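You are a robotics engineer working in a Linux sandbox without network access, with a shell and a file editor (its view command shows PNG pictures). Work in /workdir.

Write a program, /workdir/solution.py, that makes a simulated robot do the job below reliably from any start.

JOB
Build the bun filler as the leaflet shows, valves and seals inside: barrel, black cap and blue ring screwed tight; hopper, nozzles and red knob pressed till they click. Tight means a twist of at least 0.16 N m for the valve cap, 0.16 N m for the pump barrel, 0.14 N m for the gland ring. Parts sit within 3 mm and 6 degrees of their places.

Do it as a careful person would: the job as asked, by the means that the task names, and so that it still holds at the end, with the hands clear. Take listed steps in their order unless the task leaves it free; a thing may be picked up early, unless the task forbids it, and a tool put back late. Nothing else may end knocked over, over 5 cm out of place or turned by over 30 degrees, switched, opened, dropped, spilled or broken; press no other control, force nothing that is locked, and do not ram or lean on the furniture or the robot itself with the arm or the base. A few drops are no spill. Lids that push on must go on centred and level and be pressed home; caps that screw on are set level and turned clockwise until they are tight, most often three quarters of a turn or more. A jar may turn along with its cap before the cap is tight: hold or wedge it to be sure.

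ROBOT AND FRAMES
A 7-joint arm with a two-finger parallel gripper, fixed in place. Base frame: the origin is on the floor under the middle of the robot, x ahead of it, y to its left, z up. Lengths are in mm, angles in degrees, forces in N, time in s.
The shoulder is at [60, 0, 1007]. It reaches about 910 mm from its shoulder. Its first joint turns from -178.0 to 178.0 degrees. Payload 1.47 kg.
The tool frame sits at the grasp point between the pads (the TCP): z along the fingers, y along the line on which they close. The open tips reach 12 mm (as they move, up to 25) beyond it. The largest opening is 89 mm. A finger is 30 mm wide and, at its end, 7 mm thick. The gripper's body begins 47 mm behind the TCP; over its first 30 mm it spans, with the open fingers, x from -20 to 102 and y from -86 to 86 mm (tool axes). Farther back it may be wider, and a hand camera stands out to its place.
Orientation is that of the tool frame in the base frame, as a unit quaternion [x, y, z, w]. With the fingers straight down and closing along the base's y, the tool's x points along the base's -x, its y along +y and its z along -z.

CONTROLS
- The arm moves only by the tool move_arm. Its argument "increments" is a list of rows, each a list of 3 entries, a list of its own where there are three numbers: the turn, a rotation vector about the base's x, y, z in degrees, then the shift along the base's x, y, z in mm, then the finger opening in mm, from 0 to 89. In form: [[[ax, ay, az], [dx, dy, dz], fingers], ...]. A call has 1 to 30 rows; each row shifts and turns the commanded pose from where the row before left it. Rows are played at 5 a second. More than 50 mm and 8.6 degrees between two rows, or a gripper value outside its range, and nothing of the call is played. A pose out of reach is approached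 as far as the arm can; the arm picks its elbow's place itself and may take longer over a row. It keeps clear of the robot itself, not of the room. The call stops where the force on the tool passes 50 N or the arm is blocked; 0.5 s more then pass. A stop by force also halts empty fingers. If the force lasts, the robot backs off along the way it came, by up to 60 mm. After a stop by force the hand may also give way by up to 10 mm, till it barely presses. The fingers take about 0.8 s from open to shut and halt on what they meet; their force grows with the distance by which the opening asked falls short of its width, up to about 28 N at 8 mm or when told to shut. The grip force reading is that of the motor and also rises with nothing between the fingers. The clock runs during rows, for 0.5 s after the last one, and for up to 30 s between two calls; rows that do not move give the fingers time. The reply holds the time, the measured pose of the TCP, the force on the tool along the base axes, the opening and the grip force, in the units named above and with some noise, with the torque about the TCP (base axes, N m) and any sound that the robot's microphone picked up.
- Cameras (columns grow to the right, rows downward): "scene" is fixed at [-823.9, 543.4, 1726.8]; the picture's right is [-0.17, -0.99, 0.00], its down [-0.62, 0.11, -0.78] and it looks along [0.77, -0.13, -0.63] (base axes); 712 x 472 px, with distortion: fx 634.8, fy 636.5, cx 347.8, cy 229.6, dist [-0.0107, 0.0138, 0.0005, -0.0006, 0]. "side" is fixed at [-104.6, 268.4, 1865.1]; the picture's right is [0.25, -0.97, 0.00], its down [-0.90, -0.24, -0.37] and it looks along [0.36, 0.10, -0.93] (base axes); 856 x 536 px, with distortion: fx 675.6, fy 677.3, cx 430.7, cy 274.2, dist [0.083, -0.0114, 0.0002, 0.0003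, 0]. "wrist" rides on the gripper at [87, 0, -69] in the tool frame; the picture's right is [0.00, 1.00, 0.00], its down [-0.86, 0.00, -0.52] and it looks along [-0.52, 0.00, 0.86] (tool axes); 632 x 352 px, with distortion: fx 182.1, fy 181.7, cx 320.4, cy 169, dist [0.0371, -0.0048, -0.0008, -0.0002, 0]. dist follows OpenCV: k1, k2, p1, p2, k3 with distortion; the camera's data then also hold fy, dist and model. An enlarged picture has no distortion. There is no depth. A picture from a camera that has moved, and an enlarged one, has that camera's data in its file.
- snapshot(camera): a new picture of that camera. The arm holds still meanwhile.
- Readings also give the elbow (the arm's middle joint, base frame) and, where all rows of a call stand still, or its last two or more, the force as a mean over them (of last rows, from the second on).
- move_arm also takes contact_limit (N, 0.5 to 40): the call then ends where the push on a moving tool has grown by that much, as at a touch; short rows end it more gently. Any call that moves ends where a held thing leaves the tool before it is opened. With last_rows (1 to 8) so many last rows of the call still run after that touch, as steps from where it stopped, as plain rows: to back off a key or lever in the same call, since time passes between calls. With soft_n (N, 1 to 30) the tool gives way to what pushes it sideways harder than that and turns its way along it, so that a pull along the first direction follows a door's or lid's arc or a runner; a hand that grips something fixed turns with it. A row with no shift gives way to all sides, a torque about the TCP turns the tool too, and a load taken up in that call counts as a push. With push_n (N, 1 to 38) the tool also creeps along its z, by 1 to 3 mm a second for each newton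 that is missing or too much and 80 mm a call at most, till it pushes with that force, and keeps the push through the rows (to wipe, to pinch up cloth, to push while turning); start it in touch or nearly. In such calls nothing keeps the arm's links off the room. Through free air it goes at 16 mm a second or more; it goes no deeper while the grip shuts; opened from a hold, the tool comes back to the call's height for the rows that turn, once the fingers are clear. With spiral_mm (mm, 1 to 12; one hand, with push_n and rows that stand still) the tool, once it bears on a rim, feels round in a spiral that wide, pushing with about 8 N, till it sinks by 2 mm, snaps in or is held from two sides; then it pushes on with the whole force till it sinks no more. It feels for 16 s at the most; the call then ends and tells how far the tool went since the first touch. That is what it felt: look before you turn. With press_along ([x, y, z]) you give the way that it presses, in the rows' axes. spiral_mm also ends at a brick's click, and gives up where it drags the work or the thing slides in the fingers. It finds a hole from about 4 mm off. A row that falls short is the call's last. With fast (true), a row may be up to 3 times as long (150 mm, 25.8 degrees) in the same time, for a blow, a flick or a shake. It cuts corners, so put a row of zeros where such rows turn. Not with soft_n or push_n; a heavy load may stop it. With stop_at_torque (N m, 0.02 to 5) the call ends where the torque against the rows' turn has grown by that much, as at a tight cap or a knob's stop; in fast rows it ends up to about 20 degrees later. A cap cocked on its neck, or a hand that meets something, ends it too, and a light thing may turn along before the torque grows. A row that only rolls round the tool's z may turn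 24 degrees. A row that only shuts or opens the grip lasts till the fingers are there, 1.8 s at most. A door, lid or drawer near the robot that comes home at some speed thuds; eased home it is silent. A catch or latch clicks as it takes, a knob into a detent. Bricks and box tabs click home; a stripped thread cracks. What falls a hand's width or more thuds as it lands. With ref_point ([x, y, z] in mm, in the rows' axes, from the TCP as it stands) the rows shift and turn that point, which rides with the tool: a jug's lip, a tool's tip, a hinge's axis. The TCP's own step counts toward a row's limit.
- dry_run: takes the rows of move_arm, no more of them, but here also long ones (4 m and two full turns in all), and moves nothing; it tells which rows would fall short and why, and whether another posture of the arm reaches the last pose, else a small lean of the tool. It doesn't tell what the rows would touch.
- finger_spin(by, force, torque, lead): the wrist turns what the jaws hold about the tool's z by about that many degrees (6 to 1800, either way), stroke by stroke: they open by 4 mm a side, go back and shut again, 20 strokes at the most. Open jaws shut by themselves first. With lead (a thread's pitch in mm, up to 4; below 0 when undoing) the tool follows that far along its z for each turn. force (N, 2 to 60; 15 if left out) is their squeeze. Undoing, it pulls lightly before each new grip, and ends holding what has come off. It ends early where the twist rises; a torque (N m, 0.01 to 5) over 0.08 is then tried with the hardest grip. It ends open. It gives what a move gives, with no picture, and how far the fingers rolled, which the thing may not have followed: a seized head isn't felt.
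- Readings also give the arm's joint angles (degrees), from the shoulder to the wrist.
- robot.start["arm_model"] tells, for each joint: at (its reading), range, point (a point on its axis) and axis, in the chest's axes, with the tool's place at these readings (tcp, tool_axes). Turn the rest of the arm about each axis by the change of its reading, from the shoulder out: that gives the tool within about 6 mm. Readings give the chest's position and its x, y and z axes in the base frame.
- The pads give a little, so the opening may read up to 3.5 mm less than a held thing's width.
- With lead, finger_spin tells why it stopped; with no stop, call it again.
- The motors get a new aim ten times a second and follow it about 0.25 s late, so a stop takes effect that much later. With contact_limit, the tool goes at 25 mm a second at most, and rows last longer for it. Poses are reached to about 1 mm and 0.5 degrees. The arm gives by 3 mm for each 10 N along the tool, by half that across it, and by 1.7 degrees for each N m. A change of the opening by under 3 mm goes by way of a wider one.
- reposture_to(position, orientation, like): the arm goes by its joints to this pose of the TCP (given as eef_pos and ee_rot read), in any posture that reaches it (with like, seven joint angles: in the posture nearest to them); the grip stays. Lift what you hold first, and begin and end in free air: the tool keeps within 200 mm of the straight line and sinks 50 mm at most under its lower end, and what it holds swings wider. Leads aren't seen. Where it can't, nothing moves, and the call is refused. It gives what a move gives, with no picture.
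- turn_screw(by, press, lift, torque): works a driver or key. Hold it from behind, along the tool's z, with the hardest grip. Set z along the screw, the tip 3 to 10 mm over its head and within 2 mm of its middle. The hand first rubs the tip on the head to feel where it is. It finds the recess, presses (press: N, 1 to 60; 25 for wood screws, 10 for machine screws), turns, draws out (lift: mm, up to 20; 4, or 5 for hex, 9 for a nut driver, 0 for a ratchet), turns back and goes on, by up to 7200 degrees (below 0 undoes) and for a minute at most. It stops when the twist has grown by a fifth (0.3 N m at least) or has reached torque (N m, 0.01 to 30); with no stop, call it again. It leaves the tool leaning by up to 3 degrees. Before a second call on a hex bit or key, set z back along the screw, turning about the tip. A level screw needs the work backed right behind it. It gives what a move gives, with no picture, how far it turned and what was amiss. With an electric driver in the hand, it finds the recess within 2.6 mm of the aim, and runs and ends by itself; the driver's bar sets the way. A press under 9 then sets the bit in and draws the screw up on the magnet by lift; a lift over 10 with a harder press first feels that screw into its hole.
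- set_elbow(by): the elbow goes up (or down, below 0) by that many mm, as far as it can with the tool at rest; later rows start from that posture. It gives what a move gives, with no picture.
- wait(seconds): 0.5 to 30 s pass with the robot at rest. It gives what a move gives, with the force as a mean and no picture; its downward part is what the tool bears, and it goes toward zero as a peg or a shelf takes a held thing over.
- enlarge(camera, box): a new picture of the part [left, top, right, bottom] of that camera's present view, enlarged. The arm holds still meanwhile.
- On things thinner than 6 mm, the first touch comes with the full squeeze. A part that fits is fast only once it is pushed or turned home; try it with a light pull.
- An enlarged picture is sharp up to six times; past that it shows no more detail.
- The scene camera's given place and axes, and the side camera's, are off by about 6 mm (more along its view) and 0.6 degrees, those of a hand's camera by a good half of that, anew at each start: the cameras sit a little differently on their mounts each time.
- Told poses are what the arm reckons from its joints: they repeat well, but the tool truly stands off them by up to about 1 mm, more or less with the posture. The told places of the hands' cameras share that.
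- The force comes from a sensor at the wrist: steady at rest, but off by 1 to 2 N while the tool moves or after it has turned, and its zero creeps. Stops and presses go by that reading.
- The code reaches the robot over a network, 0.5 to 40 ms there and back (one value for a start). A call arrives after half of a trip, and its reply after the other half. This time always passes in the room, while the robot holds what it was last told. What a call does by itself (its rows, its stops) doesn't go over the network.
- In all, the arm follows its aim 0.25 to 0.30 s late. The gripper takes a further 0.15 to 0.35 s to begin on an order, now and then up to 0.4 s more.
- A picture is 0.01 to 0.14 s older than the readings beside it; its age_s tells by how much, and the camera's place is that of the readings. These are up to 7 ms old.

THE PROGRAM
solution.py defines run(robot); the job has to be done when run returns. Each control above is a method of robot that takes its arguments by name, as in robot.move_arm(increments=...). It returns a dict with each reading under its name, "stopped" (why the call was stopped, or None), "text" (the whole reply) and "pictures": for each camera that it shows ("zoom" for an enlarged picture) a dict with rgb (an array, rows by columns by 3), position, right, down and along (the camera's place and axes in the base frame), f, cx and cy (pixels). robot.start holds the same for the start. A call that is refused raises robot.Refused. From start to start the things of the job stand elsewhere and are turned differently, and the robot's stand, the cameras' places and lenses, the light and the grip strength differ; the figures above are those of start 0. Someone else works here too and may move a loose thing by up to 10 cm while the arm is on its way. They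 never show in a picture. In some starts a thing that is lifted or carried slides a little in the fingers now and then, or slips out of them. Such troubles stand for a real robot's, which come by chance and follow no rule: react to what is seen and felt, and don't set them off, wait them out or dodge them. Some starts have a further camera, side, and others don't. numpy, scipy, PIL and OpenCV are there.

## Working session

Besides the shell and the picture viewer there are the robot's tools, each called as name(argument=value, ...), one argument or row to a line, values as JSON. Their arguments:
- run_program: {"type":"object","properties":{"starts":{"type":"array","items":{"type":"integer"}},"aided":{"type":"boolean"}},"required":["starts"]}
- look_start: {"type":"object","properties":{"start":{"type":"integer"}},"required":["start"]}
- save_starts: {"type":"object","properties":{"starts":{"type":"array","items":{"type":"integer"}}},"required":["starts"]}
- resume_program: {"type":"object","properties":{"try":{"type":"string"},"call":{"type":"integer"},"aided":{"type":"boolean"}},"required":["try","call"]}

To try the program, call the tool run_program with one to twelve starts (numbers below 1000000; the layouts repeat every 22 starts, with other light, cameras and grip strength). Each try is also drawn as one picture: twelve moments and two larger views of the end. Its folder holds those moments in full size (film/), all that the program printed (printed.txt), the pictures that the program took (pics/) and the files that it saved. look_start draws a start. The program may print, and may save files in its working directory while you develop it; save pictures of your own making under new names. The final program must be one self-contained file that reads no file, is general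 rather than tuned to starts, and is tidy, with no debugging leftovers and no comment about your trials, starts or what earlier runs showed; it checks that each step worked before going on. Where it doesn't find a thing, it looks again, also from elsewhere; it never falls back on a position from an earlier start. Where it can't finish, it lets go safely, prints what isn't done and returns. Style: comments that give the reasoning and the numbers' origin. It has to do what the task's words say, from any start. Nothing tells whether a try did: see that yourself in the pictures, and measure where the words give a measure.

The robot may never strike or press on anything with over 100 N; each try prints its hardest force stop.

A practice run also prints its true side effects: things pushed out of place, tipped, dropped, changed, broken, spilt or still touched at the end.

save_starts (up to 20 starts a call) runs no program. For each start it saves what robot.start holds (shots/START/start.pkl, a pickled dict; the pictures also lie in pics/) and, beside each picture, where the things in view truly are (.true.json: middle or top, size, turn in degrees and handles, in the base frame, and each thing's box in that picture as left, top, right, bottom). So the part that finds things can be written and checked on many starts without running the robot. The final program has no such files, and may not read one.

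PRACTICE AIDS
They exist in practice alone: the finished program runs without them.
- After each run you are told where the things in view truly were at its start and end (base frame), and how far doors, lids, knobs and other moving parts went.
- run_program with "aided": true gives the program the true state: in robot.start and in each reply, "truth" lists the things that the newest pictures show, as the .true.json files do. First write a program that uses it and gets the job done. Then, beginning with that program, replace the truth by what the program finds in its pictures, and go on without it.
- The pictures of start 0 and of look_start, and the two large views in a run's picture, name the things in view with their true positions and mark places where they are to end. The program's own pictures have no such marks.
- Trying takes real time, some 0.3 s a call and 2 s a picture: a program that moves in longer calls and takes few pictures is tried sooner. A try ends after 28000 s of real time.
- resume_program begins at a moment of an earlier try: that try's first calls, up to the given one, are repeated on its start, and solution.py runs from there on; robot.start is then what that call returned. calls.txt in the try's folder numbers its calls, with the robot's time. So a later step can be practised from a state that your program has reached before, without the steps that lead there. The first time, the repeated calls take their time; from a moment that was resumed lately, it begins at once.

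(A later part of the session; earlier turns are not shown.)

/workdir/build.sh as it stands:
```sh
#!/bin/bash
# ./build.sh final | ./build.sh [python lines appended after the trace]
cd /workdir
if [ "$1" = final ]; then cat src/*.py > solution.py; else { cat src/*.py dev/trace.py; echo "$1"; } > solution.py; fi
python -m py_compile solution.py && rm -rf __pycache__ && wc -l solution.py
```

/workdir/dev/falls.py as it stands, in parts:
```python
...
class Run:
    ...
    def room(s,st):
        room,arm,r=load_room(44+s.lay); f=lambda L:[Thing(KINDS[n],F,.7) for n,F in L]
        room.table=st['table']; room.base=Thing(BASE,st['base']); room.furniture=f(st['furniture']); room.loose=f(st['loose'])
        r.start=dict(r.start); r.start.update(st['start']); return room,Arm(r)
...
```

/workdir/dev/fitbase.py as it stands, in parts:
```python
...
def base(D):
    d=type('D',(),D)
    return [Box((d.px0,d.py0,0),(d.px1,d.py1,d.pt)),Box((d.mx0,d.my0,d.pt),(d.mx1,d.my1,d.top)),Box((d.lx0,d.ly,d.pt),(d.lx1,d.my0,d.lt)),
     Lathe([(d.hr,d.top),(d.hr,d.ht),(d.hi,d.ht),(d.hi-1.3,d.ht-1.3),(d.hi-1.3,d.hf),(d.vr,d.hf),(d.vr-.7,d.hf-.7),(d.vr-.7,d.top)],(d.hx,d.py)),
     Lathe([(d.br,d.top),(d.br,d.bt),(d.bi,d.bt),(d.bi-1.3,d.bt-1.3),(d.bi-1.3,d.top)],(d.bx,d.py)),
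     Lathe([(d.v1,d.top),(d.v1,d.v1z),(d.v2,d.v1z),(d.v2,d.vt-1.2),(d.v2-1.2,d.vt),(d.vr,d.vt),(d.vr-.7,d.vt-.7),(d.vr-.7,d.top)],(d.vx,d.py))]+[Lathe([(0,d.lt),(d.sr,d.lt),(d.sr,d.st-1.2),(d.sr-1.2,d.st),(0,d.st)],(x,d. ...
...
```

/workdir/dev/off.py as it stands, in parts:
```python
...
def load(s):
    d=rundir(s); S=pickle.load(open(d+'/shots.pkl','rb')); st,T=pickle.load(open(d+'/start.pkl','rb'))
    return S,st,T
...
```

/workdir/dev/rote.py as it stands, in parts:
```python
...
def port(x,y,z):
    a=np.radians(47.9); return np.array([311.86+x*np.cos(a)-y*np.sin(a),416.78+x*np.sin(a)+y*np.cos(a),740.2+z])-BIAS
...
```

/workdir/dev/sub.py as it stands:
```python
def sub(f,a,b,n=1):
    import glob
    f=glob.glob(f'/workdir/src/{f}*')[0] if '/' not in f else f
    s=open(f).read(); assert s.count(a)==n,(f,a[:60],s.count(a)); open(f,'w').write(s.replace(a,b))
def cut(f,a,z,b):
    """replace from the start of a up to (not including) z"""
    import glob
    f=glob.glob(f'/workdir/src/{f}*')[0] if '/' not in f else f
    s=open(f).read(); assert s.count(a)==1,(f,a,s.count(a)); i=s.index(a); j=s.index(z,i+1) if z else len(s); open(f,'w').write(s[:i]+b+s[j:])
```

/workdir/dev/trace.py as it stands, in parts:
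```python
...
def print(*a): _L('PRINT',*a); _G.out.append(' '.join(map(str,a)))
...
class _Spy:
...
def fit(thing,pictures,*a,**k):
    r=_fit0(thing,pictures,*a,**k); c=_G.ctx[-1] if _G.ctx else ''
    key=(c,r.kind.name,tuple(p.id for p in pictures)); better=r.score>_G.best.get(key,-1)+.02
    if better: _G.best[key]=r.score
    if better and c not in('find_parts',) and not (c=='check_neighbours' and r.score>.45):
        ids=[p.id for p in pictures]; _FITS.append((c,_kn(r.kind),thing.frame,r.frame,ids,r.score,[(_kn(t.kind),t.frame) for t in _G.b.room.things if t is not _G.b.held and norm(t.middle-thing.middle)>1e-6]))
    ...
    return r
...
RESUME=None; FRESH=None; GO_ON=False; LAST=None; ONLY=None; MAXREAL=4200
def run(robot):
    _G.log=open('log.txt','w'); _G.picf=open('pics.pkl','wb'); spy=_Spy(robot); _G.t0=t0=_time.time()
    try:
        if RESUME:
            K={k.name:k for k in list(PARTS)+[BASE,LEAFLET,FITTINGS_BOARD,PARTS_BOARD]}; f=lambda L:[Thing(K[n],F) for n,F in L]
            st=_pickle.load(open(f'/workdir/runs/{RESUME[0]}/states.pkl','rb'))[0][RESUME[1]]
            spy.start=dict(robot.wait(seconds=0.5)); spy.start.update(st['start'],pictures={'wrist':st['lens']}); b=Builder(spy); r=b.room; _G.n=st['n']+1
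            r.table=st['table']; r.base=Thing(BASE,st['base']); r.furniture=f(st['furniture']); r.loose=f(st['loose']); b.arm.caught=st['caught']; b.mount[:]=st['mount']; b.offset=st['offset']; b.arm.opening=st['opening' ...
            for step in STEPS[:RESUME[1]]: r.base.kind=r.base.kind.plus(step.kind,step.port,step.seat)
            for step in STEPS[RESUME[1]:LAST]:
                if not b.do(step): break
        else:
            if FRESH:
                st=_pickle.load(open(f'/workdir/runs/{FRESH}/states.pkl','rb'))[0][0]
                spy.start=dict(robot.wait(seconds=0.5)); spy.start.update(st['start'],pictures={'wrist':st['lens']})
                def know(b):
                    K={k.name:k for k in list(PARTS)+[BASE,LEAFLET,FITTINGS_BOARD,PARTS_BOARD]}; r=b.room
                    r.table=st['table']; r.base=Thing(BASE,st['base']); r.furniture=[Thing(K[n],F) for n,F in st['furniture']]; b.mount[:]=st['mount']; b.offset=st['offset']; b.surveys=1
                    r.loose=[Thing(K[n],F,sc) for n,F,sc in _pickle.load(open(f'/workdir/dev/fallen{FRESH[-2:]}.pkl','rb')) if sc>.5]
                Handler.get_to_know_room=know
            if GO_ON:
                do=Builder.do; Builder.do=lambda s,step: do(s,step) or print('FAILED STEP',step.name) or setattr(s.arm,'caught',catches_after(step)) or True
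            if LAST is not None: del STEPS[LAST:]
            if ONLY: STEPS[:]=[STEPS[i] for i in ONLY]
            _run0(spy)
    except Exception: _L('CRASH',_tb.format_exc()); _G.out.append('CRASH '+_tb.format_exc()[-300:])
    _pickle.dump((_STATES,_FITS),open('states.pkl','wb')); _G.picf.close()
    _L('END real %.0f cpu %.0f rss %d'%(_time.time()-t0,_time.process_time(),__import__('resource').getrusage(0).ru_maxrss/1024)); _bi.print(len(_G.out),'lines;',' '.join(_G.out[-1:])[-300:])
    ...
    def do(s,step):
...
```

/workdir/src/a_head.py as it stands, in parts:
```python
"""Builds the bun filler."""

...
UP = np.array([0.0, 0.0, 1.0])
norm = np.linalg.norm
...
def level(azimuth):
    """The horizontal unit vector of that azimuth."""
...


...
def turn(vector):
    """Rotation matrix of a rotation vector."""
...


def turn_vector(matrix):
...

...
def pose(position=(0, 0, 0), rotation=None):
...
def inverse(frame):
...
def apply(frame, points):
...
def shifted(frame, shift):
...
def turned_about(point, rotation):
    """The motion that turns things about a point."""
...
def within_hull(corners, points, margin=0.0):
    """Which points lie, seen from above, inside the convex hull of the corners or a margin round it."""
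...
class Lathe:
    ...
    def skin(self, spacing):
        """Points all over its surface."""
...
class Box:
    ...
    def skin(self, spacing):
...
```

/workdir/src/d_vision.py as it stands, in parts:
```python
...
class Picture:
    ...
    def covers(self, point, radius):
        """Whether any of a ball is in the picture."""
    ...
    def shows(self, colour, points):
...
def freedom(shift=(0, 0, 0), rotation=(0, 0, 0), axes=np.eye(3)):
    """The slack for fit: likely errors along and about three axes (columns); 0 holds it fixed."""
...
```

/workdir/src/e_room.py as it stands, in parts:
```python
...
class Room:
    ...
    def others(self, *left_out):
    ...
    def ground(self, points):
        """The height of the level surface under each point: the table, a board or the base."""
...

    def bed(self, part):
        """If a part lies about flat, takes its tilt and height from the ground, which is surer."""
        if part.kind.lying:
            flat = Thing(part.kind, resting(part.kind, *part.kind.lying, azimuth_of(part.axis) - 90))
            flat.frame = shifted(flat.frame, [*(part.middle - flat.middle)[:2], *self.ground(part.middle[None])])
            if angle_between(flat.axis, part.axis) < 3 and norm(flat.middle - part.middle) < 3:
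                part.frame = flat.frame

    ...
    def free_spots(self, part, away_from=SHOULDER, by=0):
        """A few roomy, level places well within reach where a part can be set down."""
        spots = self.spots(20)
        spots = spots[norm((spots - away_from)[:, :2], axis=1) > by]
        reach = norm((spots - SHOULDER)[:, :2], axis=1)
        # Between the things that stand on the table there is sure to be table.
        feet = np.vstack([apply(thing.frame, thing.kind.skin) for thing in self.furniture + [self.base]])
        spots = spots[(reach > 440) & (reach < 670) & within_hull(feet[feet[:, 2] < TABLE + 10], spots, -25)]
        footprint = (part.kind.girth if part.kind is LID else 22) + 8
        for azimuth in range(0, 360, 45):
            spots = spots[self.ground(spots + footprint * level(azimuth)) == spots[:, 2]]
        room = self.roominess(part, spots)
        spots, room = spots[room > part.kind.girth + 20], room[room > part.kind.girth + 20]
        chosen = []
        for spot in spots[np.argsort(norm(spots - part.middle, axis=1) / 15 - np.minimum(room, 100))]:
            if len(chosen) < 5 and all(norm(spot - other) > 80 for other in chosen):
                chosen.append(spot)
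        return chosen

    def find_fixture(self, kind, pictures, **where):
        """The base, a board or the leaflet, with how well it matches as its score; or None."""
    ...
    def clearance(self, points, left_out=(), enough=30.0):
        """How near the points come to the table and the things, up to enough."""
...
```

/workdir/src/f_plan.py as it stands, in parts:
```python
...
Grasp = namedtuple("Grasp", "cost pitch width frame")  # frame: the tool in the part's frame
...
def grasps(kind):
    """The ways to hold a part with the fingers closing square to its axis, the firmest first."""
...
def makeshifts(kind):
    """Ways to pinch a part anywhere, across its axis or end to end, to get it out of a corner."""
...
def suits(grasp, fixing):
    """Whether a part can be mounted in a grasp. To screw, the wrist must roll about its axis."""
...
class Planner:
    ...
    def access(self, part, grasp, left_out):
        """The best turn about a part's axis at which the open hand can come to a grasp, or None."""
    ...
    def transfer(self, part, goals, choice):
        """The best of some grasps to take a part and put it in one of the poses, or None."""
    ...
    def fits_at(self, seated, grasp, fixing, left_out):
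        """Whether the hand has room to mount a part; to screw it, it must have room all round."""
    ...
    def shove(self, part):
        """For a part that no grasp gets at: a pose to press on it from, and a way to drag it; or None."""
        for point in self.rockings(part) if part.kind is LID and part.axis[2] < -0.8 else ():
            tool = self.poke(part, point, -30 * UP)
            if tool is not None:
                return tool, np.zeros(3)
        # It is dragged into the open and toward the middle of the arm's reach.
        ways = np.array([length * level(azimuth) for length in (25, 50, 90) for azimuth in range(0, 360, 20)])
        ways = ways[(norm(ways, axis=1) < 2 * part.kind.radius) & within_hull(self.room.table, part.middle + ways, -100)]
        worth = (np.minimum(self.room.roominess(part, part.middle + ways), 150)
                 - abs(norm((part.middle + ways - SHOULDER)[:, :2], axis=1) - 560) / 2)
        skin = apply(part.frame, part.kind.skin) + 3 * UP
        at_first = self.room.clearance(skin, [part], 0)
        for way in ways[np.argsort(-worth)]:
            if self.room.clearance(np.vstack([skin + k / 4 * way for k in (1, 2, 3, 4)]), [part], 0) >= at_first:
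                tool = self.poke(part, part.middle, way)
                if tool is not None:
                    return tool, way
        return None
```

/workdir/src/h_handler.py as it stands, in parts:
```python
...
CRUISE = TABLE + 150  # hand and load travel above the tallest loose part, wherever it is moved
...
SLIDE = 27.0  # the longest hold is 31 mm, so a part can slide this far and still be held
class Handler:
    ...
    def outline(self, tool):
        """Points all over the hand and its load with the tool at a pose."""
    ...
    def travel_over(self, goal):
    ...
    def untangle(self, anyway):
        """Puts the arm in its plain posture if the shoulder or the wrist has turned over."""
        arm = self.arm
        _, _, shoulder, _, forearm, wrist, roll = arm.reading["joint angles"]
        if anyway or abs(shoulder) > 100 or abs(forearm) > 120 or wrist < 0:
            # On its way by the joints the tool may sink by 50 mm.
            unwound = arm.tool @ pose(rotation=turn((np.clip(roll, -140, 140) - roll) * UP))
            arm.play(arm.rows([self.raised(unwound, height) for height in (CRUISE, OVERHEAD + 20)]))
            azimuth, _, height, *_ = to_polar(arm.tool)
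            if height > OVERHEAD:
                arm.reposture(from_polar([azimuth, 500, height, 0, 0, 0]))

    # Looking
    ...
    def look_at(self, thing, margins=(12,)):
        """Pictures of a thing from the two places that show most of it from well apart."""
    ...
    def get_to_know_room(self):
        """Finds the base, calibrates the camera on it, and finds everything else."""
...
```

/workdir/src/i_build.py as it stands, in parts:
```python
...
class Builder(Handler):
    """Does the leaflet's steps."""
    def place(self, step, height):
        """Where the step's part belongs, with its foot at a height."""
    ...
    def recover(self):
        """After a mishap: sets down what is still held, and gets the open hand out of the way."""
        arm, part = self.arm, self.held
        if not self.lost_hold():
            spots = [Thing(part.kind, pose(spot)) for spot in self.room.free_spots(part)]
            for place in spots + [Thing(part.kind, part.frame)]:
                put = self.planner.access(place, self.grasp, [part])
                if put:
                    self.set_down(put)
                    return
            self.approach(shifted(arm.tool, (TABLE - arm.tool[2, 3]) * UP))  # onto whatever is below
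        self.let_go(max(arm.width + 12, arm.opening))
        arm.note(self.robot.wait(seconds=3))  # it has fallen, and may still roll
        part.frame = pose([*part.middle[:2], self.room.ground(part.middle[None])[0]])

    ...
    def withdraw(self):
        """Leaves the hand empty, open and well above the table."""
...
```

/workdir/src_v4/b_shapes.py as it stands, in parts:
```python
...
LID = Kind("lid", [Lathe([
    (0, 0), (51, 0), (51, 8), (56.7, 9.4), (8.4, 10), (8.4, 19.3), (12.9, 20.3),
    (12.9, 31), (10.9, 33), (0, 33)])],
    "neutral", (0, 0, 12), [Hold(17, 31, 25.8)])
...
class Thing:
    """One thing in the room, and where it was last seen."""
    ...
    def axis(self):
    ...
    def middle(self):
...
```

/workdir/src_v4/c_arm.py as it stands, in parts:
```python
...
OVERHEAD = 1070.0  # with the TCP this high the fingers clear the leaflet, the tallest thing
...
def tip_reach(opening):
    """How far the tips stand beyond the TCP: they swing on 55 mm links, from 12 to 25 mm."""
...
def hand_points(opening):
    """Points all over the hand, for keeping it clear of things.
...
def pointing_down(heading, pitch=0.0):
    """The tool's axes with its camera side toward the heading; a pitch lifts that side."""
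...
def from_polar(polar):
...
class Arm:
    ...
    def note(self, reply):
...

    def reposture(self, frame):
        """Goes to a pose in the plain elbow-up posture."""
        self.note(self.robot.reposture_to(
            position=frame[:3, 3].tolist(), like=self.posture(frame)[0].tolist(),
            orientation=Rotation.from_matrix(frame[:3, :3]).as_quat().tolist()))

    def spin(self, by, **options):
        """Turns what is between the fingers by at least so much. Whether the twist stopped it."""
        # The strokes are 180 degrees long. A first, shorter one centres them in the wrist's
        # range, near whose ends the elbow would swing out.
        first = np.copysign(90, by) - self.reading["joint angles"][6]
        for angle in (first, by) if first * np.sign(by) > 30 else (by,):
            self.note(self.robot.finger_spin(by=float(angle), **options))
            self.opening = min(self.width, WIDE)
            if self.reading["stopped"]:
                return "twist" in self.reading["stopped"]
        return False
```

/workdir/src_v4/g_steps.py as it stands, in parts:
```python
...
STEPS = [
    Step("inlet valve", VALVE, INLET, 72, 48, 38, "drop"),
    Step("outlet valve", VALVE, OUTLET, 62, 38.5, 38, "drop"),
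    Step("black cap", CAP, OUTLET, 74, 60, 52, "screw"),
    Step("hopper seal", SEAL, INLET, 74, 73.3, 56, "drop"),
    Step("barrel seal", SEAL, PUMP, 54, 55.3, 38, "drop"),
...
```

```bash
cd /workdir && cp -r src src_v5 && python - <<'E'
exec(open('dev/sub.py').read())
sub('a_','"""Builds the bun filler."""','''"""Builds the bun filler, step by step as its leaflet shows.

1. The hand camera surveys the table. Things are found by matching the edges of their known
   shapes, and the camera's mount is calibrated on the filler's base.
2. For each step the part is looked at closely, and a grasp is chosen that has room both where
   the part is and where it goes. A part that lies is first stood up on a free spot.
3. Over its port, one picture shows both the part in the fingers and the port. The part is
   lowered by feel, and then let go, screwed to a set twist or pressed till its catch takes.
4. A step is done only when new pictures show the part seated. A part that has slipped out or
   been moved is looked for and taken anew.
"""''')
sub('h_','''            if height > OVERHEAD:
                arm.reposture(from_polar([azimuth, 500, height, 0, 0, 0]))
''','''            if height > OVERHEAD:
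                arm.reposture(from_polar([azimuth, 500, height, 0, 0, 0]))
''')
cut('c_','    def reposture(self, frame):','    def spin(','''    def reposture(self, frame):
        """Goes to a pose in the plain elbow-up posture; stays as it is where it finds no way."""
        posture = self.posture(frame)
        if posture:
            with suppress(self.robot.Refused):
                self.note(self.robot.reposture_to(
                    position=frame[:3, 3].tolist(), like=posture[0].tolist(),
                    orientation=Rotation.from_matrix(frame[:3, :3]).as_quat().tolist()))

''')
sub('f_','''        # It is dragged into the open and toward the middle of the arm's reach.
''','''        if abs(part.axis[2]) > 0.7 and part.kind.height > 1.2 * part.kind.girth:
            return None  # dragged by its top, it would topple
        # It is dragged into the open and toward the middle of the arm's reach.
''')
sub('f_','''        ways = ways[(norm(ways, axis=1) < 2 * part.kind.radius) & within_hull(self.room.table, part.middle + ways, -100)]
''','''        ways = ways[norm(ways, axis=1) < 2 * part.kind.radius]
        ways = ways[within_hull(self.room.table, part.middle + ways, -100)]
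''')
cut('i_','def run(robot):',None,'''def run(robot):
    builder, left = Builder(robot), list(STEPS)
    try:
        builder.get_to_know_room()
        while left and builder.do(left[0]):
            left.pop(0)
    except Exception as trouble:  # whatever it is, the hand still has to let go and get clear
        print(f"Giving up: {trouble!r}.")
    try:
        builder.withdraw()
    except (Mishap, robot.Refused) as trouble:
        print(f"The hand isn't clear: {trouble}.")
    print(f"Not done: {', '.join(step.name for step in left)}." if left else "The bun filler is built.")
''')
E
awk 'length>110 {print FILENAME":"FNR": "length}' src/*.py | wc -l; awk 'length>116 {print FILENAME":"FNR": "length": "$0}' src/*.py; python - <<'E'
import pickle,glob,numpy as np
print({tuple(np.round(pickle.load(open(f,'rb'))['chest position'])) for f in glob.glob('/workdir/shots/*/start.pkl')})
E
python -m pyflakes --version 2>/dev/null
```

```text
19
src/f_plan.py:235: 120:         plan = self.transfer(part, [pose(spot) for spot in spots], [grasp for grasp in choice if abs(grasp.pitch) < 90])
src/f_plan.py:265: 118:                 ways = (self.access(Thing(LID, frame), grasp, [lid]) for grasp in makeshifts(LID) if grasp.width < 12)
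src/h_handler.py:166: 119:         ways = np.array([radius * level(azimuth) for radius in range(500, 800, 50) for azimuth in range(-120, 121, 2)])
src/h_handler.py:207: 121:         seen = fit(room.base, pictures, freedom((slack, slack, 0), (0, 0, slack / 4)), room.others(self.held), 2 * slack)
src/h_handler.py:351: 119:         slips = [turned_about(pinched, turn(angle * hand.frame[:3, 1])) @ shifted(hand.frame @ self.gripped, -way * UP)
src/h_handler.py:410: 119:             if self.room.clearance(apply(tool, hand_points(access.opening)), [part]) < 2 or not self.arm.posture(tool):
src/h_handler.py:412: 120:             gap = apply(tool @ self.in_hand, part.kind.skin)[:, 2].min() - self.room.ground(access.part.middle[None])[0]
{(np.float64(-0.0), np.float64(0.0), np.float64(1007.0))}
```

```bash
cd /workdir && python - <<'E'
exec(open('dev/sub.py').read())
sub('f_','''part.kind.height > 1.2 * part.kind.girth:
            return None  # dragged by its top, it would topple''','''0.6 * part.kind.height > part.kind.girth:
            return None  # dragged by its top against a friction of some 0.6, it would topple''')
E
awk 'length>110 {print FILENAME":"FNR": "$0}' src/*.py
```

```text
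src/d_vision.py:125:                     layer = np.maximum(layer, cv2.dilate(layer, None) * 0.5 ** ((2 * distance - 1) / reach ** 2))
src/d_vision.py:137:         for thing in self.screens + [thing for thing in known if self.covers(thing.middle, 2 * thing.kind.radius)]:
src/e_room.py:59:             flat.frame = shifted(flat.frame, [*(part.middle - flat.middle)[:2], *self.ground(part.middle[None])])
src/f_plan.py:30: POKES = [Grasp(0, pitch, 0, pose(rotation=pointing_down(0, pitch)) @ pose((16 * np.sign(pitch), 0, -tip_reach(0))))
src/f_plan.py:85:     places += [(90, pose((kind.girth - 9, 0, 0), pointing_down(side) @ turn([side, 0, 0]))) for side in (90, -90)]
src/f_plan.py:136:         if posture is None or any(norm((tool - other)[:3, 3]) < 60 and norm(turn_vector(tool @ inverse(other))) < 25
src/f_plan.py:214:         if any(self.fits_at(seated, grasp, fixing, [part]) for grasp in grasps(part.kind) if suits(grasp, fixing)):
src/f_plan.py:235:         plan = self.transfer(part, [pose(spot) for spot in spots], [grasp for grasp in choice if abs(grasp.pitch) < 90])
src/f_plan.py:263:             frame = shifted(frame, [*(knob - apply(frame, LID.height * UP))[:2], *self.room.ground(knob[None])])
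src/f_plan.py:265:                 ways = (self.access(Thing(LID, frame), grasp, [lid]) for grasp in makeshifts(LID) if grasp.width < 12)
src/f_plan.py:286:             if self.room.clearance(np.vstack([skin + k / 4 * way for k in (1, 2, 3, 4)]), [part], 0) >= at_first:
src/h_handler.py:122:             if self.outline(tool)[:, 2].min() >= CRUISE and self.arm.posture(tool) and self.clearance(tool) >= 30:
src/h_handler.py:166:         ways = np.array([radius * level(azimuth) for radius in range(500, 800, 50) for azimuth in range(-120, 121, 2)])
src/h_handler.py:207:         seen = fit(room.base, pictures, freedom((slack, slack, 0), (0, 0, slack / 4)), room.others(self.held), 2 * slack)
src/h_handler.py:215:         found = room.find_fixture(base.kind, self.look_at(base, margins=(110,)), centre=base.middle, radius=200)
src/h_handler.py:351:         slips = [turned_about(pinched, turn(angle * hand.frame[:3, 1])) @ shifted(hand.frame @ self.gripped, -way * UP)
src/h_handler.py:410:             if self.room.clearance(apply(tool, hand_points(access.opening)), [part]) < 2 or not self.arm.posture(tool):
src/h_handler.py:412:             gap = apply(tool @ self.in_hand, part.kind.skin)[:, 2].min() - self.room.ground(access.part.middle[None])[0]
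src/i_build.py:44:             self.travel_over(shifted(put.tool, self.place(step, step.entry + SLIDE + 8)[:3, 3] - put.part.foot))
```

```bash
cd /workdir && python - <<'E'
exec(open('dev/sub.py').read())
sub('d_','''                    layer = np.maximum(layer, cv2.dilate(layer, None) * 0.5 ** ((2 * distance - 1) / reach ** 2))
''','''                    fading = 0.5 ** ((2 * distance - 1) / reach ** 2)
                    layer = np.maximum(layer, cv2.dilate(layer, None) * fading)
''')
sub('d_','''        for thing in self.screens + [thing for thing in known if self.covers(thing.middle, 2 * thing.kind.radius)]:
''','''        in_view = [thing for thing in known if self.covers(thing.middle, 2 * thing.kind.radius)]
        for thing in self.screens + in_view:
''')
sub('e_','''            flat.frame = shifted(flat.frame, [*(part.middle - flat.middle)[:2], *self.ground(part.middle[None])])
''','''            flat.frame = shifted(flat.frame, self.under(part.middle) - flat.middle * [1, 1, 0])
''')
sub('e_','''    def bed(self, part):''','''    def under(self, point):
        """The place on the ground under a point."""
        return np.append(point[:2], self.ground(point[None]))

    def bed(self, part):''')
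sub('f_','''POKES = [Grasp(0, pitch, 0, pose(rotation=pointing_down(0, pitch)) @ pose((16 * np.sign(pitch), 0, -tip_reach(0))))
''','''POKES = [Grasp(0, pitch, 0,
               pose(rotation=pointing_down(0, pitch)) @ pose((16 * np.sign(pitch), 0, -tip_reach(0))))
''')
sub('f_','''turn([side, 0, 0]))) for side in (90, -90)]''','''turn([side, 0, 0])))
               for side in (90, -90)]''')
sub('f_','''        if posture is None or any(norm((tool - other)[:3, 3]) < 60 and norm(turn_vector(tool @ inverse(other))) < 25
                                  for other in self.refused):
''','''        refused = any(norm((tool - other)[:3, 3]) < 60 and norm(turn_vector(tool @ inverse(other))) < 25
                      for other in self.refused)
        if posture is None or refused:
''')
sub('f_','''        if any(self.fits_at(seated, grasp, fixing, [part]) for grasp in grasps(part.kind) if suits(grasp, fixing)):
''','''        suitable = [grasp for grasp in grasps(part.kind) if suits(grasp, fixing)]
        if any(self.fits_at(seated, grasp, fixing, [part]) for grasp in suitable):
''')
sub('f_','''        plan = self.transfer(part, [pose(spot) for spot in spots], [grasp for grasp in choice if abs(grasp.pitch) < 90])
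''','''        from_above = [grasp for grasp in choice if abs(grasp.pitch) < 90]
        plan = self.transfer(part, [pose(spot) for spot in spots], from_above)
''')
sub('f_','''            frame = shifted(frame, [*(knob - apply(frame, LID.height * UP))[:2], *self.room.ground(knob[None])])
''','''            frame = shifted(frame, self.room.under(knob) - apply(frame, LID.height * UP) * [1, 1, 0])
''')
sub('f_','''                ways = (self.access(Thing(LID, frame), grasp, [lid]) for grasp in makeshifts(LID) if grasp.width < 12)
''','''                ways = (self.access(Thing(LID, frame), grasp, [lid])
                        for grasp in makeshifts(LID) if grasp.width < 12)
''')
sub('f_','''            if self.room.clearance(np.vstack([skin + k / 4 * way for k in (1, 2, 3, 4)]), [part], 0) >= at_first:
''','''            swept = np.vstack([skin + k / 4 * way for k in (1, 2, 3, 4)])
            if self.room.clearance(swept, [part], 0) >= at_first:
''')
sub('h_','''            if self.outline(tool)[:, 2].min() >= CRUISE and self.arm.posture(tool) and self.clearance(tool) >= 30:
''','''            high = self.outline(tool)[:, 2].min() >= CRUISE
            if high and self.arm.posture(tool) and self.clearance(tool) >= 30:
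''')
sub('h_','''        ways = np.array([radius * level(azimuth) for radius in range(500, 800, 50) for azimuth in range(-120, 121, 2)])
''','''        ways = np.array([radius * level(azimuth)
                         for radius in range(500, 800, 50) for azimuth in range(-120, 121, 2)])
''')
sub('h_','''        room = self.room
        seen = fit(room.base, pictures, freedom((slack, slack, 0), (0, 0, slack / 4)), room.others(self.held), 2 * slack)
''','''        room, on_table = self.room, freedom((slack, slack, 0), (0, 0, slack / 4))
        seen = fit(room.base, pictures, on_table, room.others(self.held), blur=2 * slack)
''')
sub('h_','''        found = room.find_fixture(base.kind, self.look_at(base, margins=(110,)), centre=base.middle, radius=200)
''','''        pictures = self.look_at(base, margins=(110,))
        found = room.find_fixture(base.kind, pictures, centre=base.middle, radius=200)
''')
sub('h_','''        slips = [turned_about(pinched, turn(angle * hand.frame[:3, 1])) @ shifted(hand.frame @ self.gripped, -way * UP)
''','''        as_taken = hand.frame @ self.gripped
        slips = [turned_about(pinched, turn(angle * hand.frame[:3, 1])) @ shifted(as_taken, -way * UP)
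''')
sub('h_','''            if self.room.clearance(apply(tool, hand_points(access.opening)), [part]) < 2 or not self.arm.posture(tool):
''','''            hand = apply(tool, hand_points(access.opening))
            if self.room.clearance(hand, [part]) < 2 or not self.arm.posture(tool):
''')
sub('h_','''            gap = apply(tool @ self.in_hand, part.kind.skin)[:, 2].min() - self.room.ground(access.part.middle[None])[0]
''','''            skin = apply(tool @ self.in_hand, part.kind.skin)
            gap = skin[:, 2].min() - self.room.under(access.part.middle)[2]
''')
sub('i_','''            self.travel_over(shifted(put.tool, self.place(step, step.entry + SLIDE + 8)[:3, 3] - put.part.foot))
''','''            above = self.place(step, step.entry + SLIDE + 8)[:3, 3]
            self.travel_over(shifted(put.tool, above - put.part.foot))
''')
sub('i_','''pose([*part.middle[:2], self.room.ground(part.middle[None])[0]])''','''pose(self.room.under(part.middle))''')
E
awk 'length>110 {print FILENAME":"FNR": "$0}' src/*.py; ./build.sh "MAXREAL=5400"; timeout 500 python dev/test_fallplan.py 53.7 49.1 2>&1 | tail -12 | cut -c1-200; python -c "
print([s%22 for s in (110,111,112,113,114,119,120,122,123,125,128,129)])"
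```

```text
2313 solution.py
53 7piston95@10r681:D([-38.  32.] [ 782. -170.    0.    0.] 0s)>p110>p60>p0
49 1lid152@21r450:D([0. 0.] [817. 120.   0.   0.] 5s)>M(w10 c2.5 3s)p90>p0
[0, 1, 2, 3, 4, 9, 10, 12, 13, 15, 18, 19]
```

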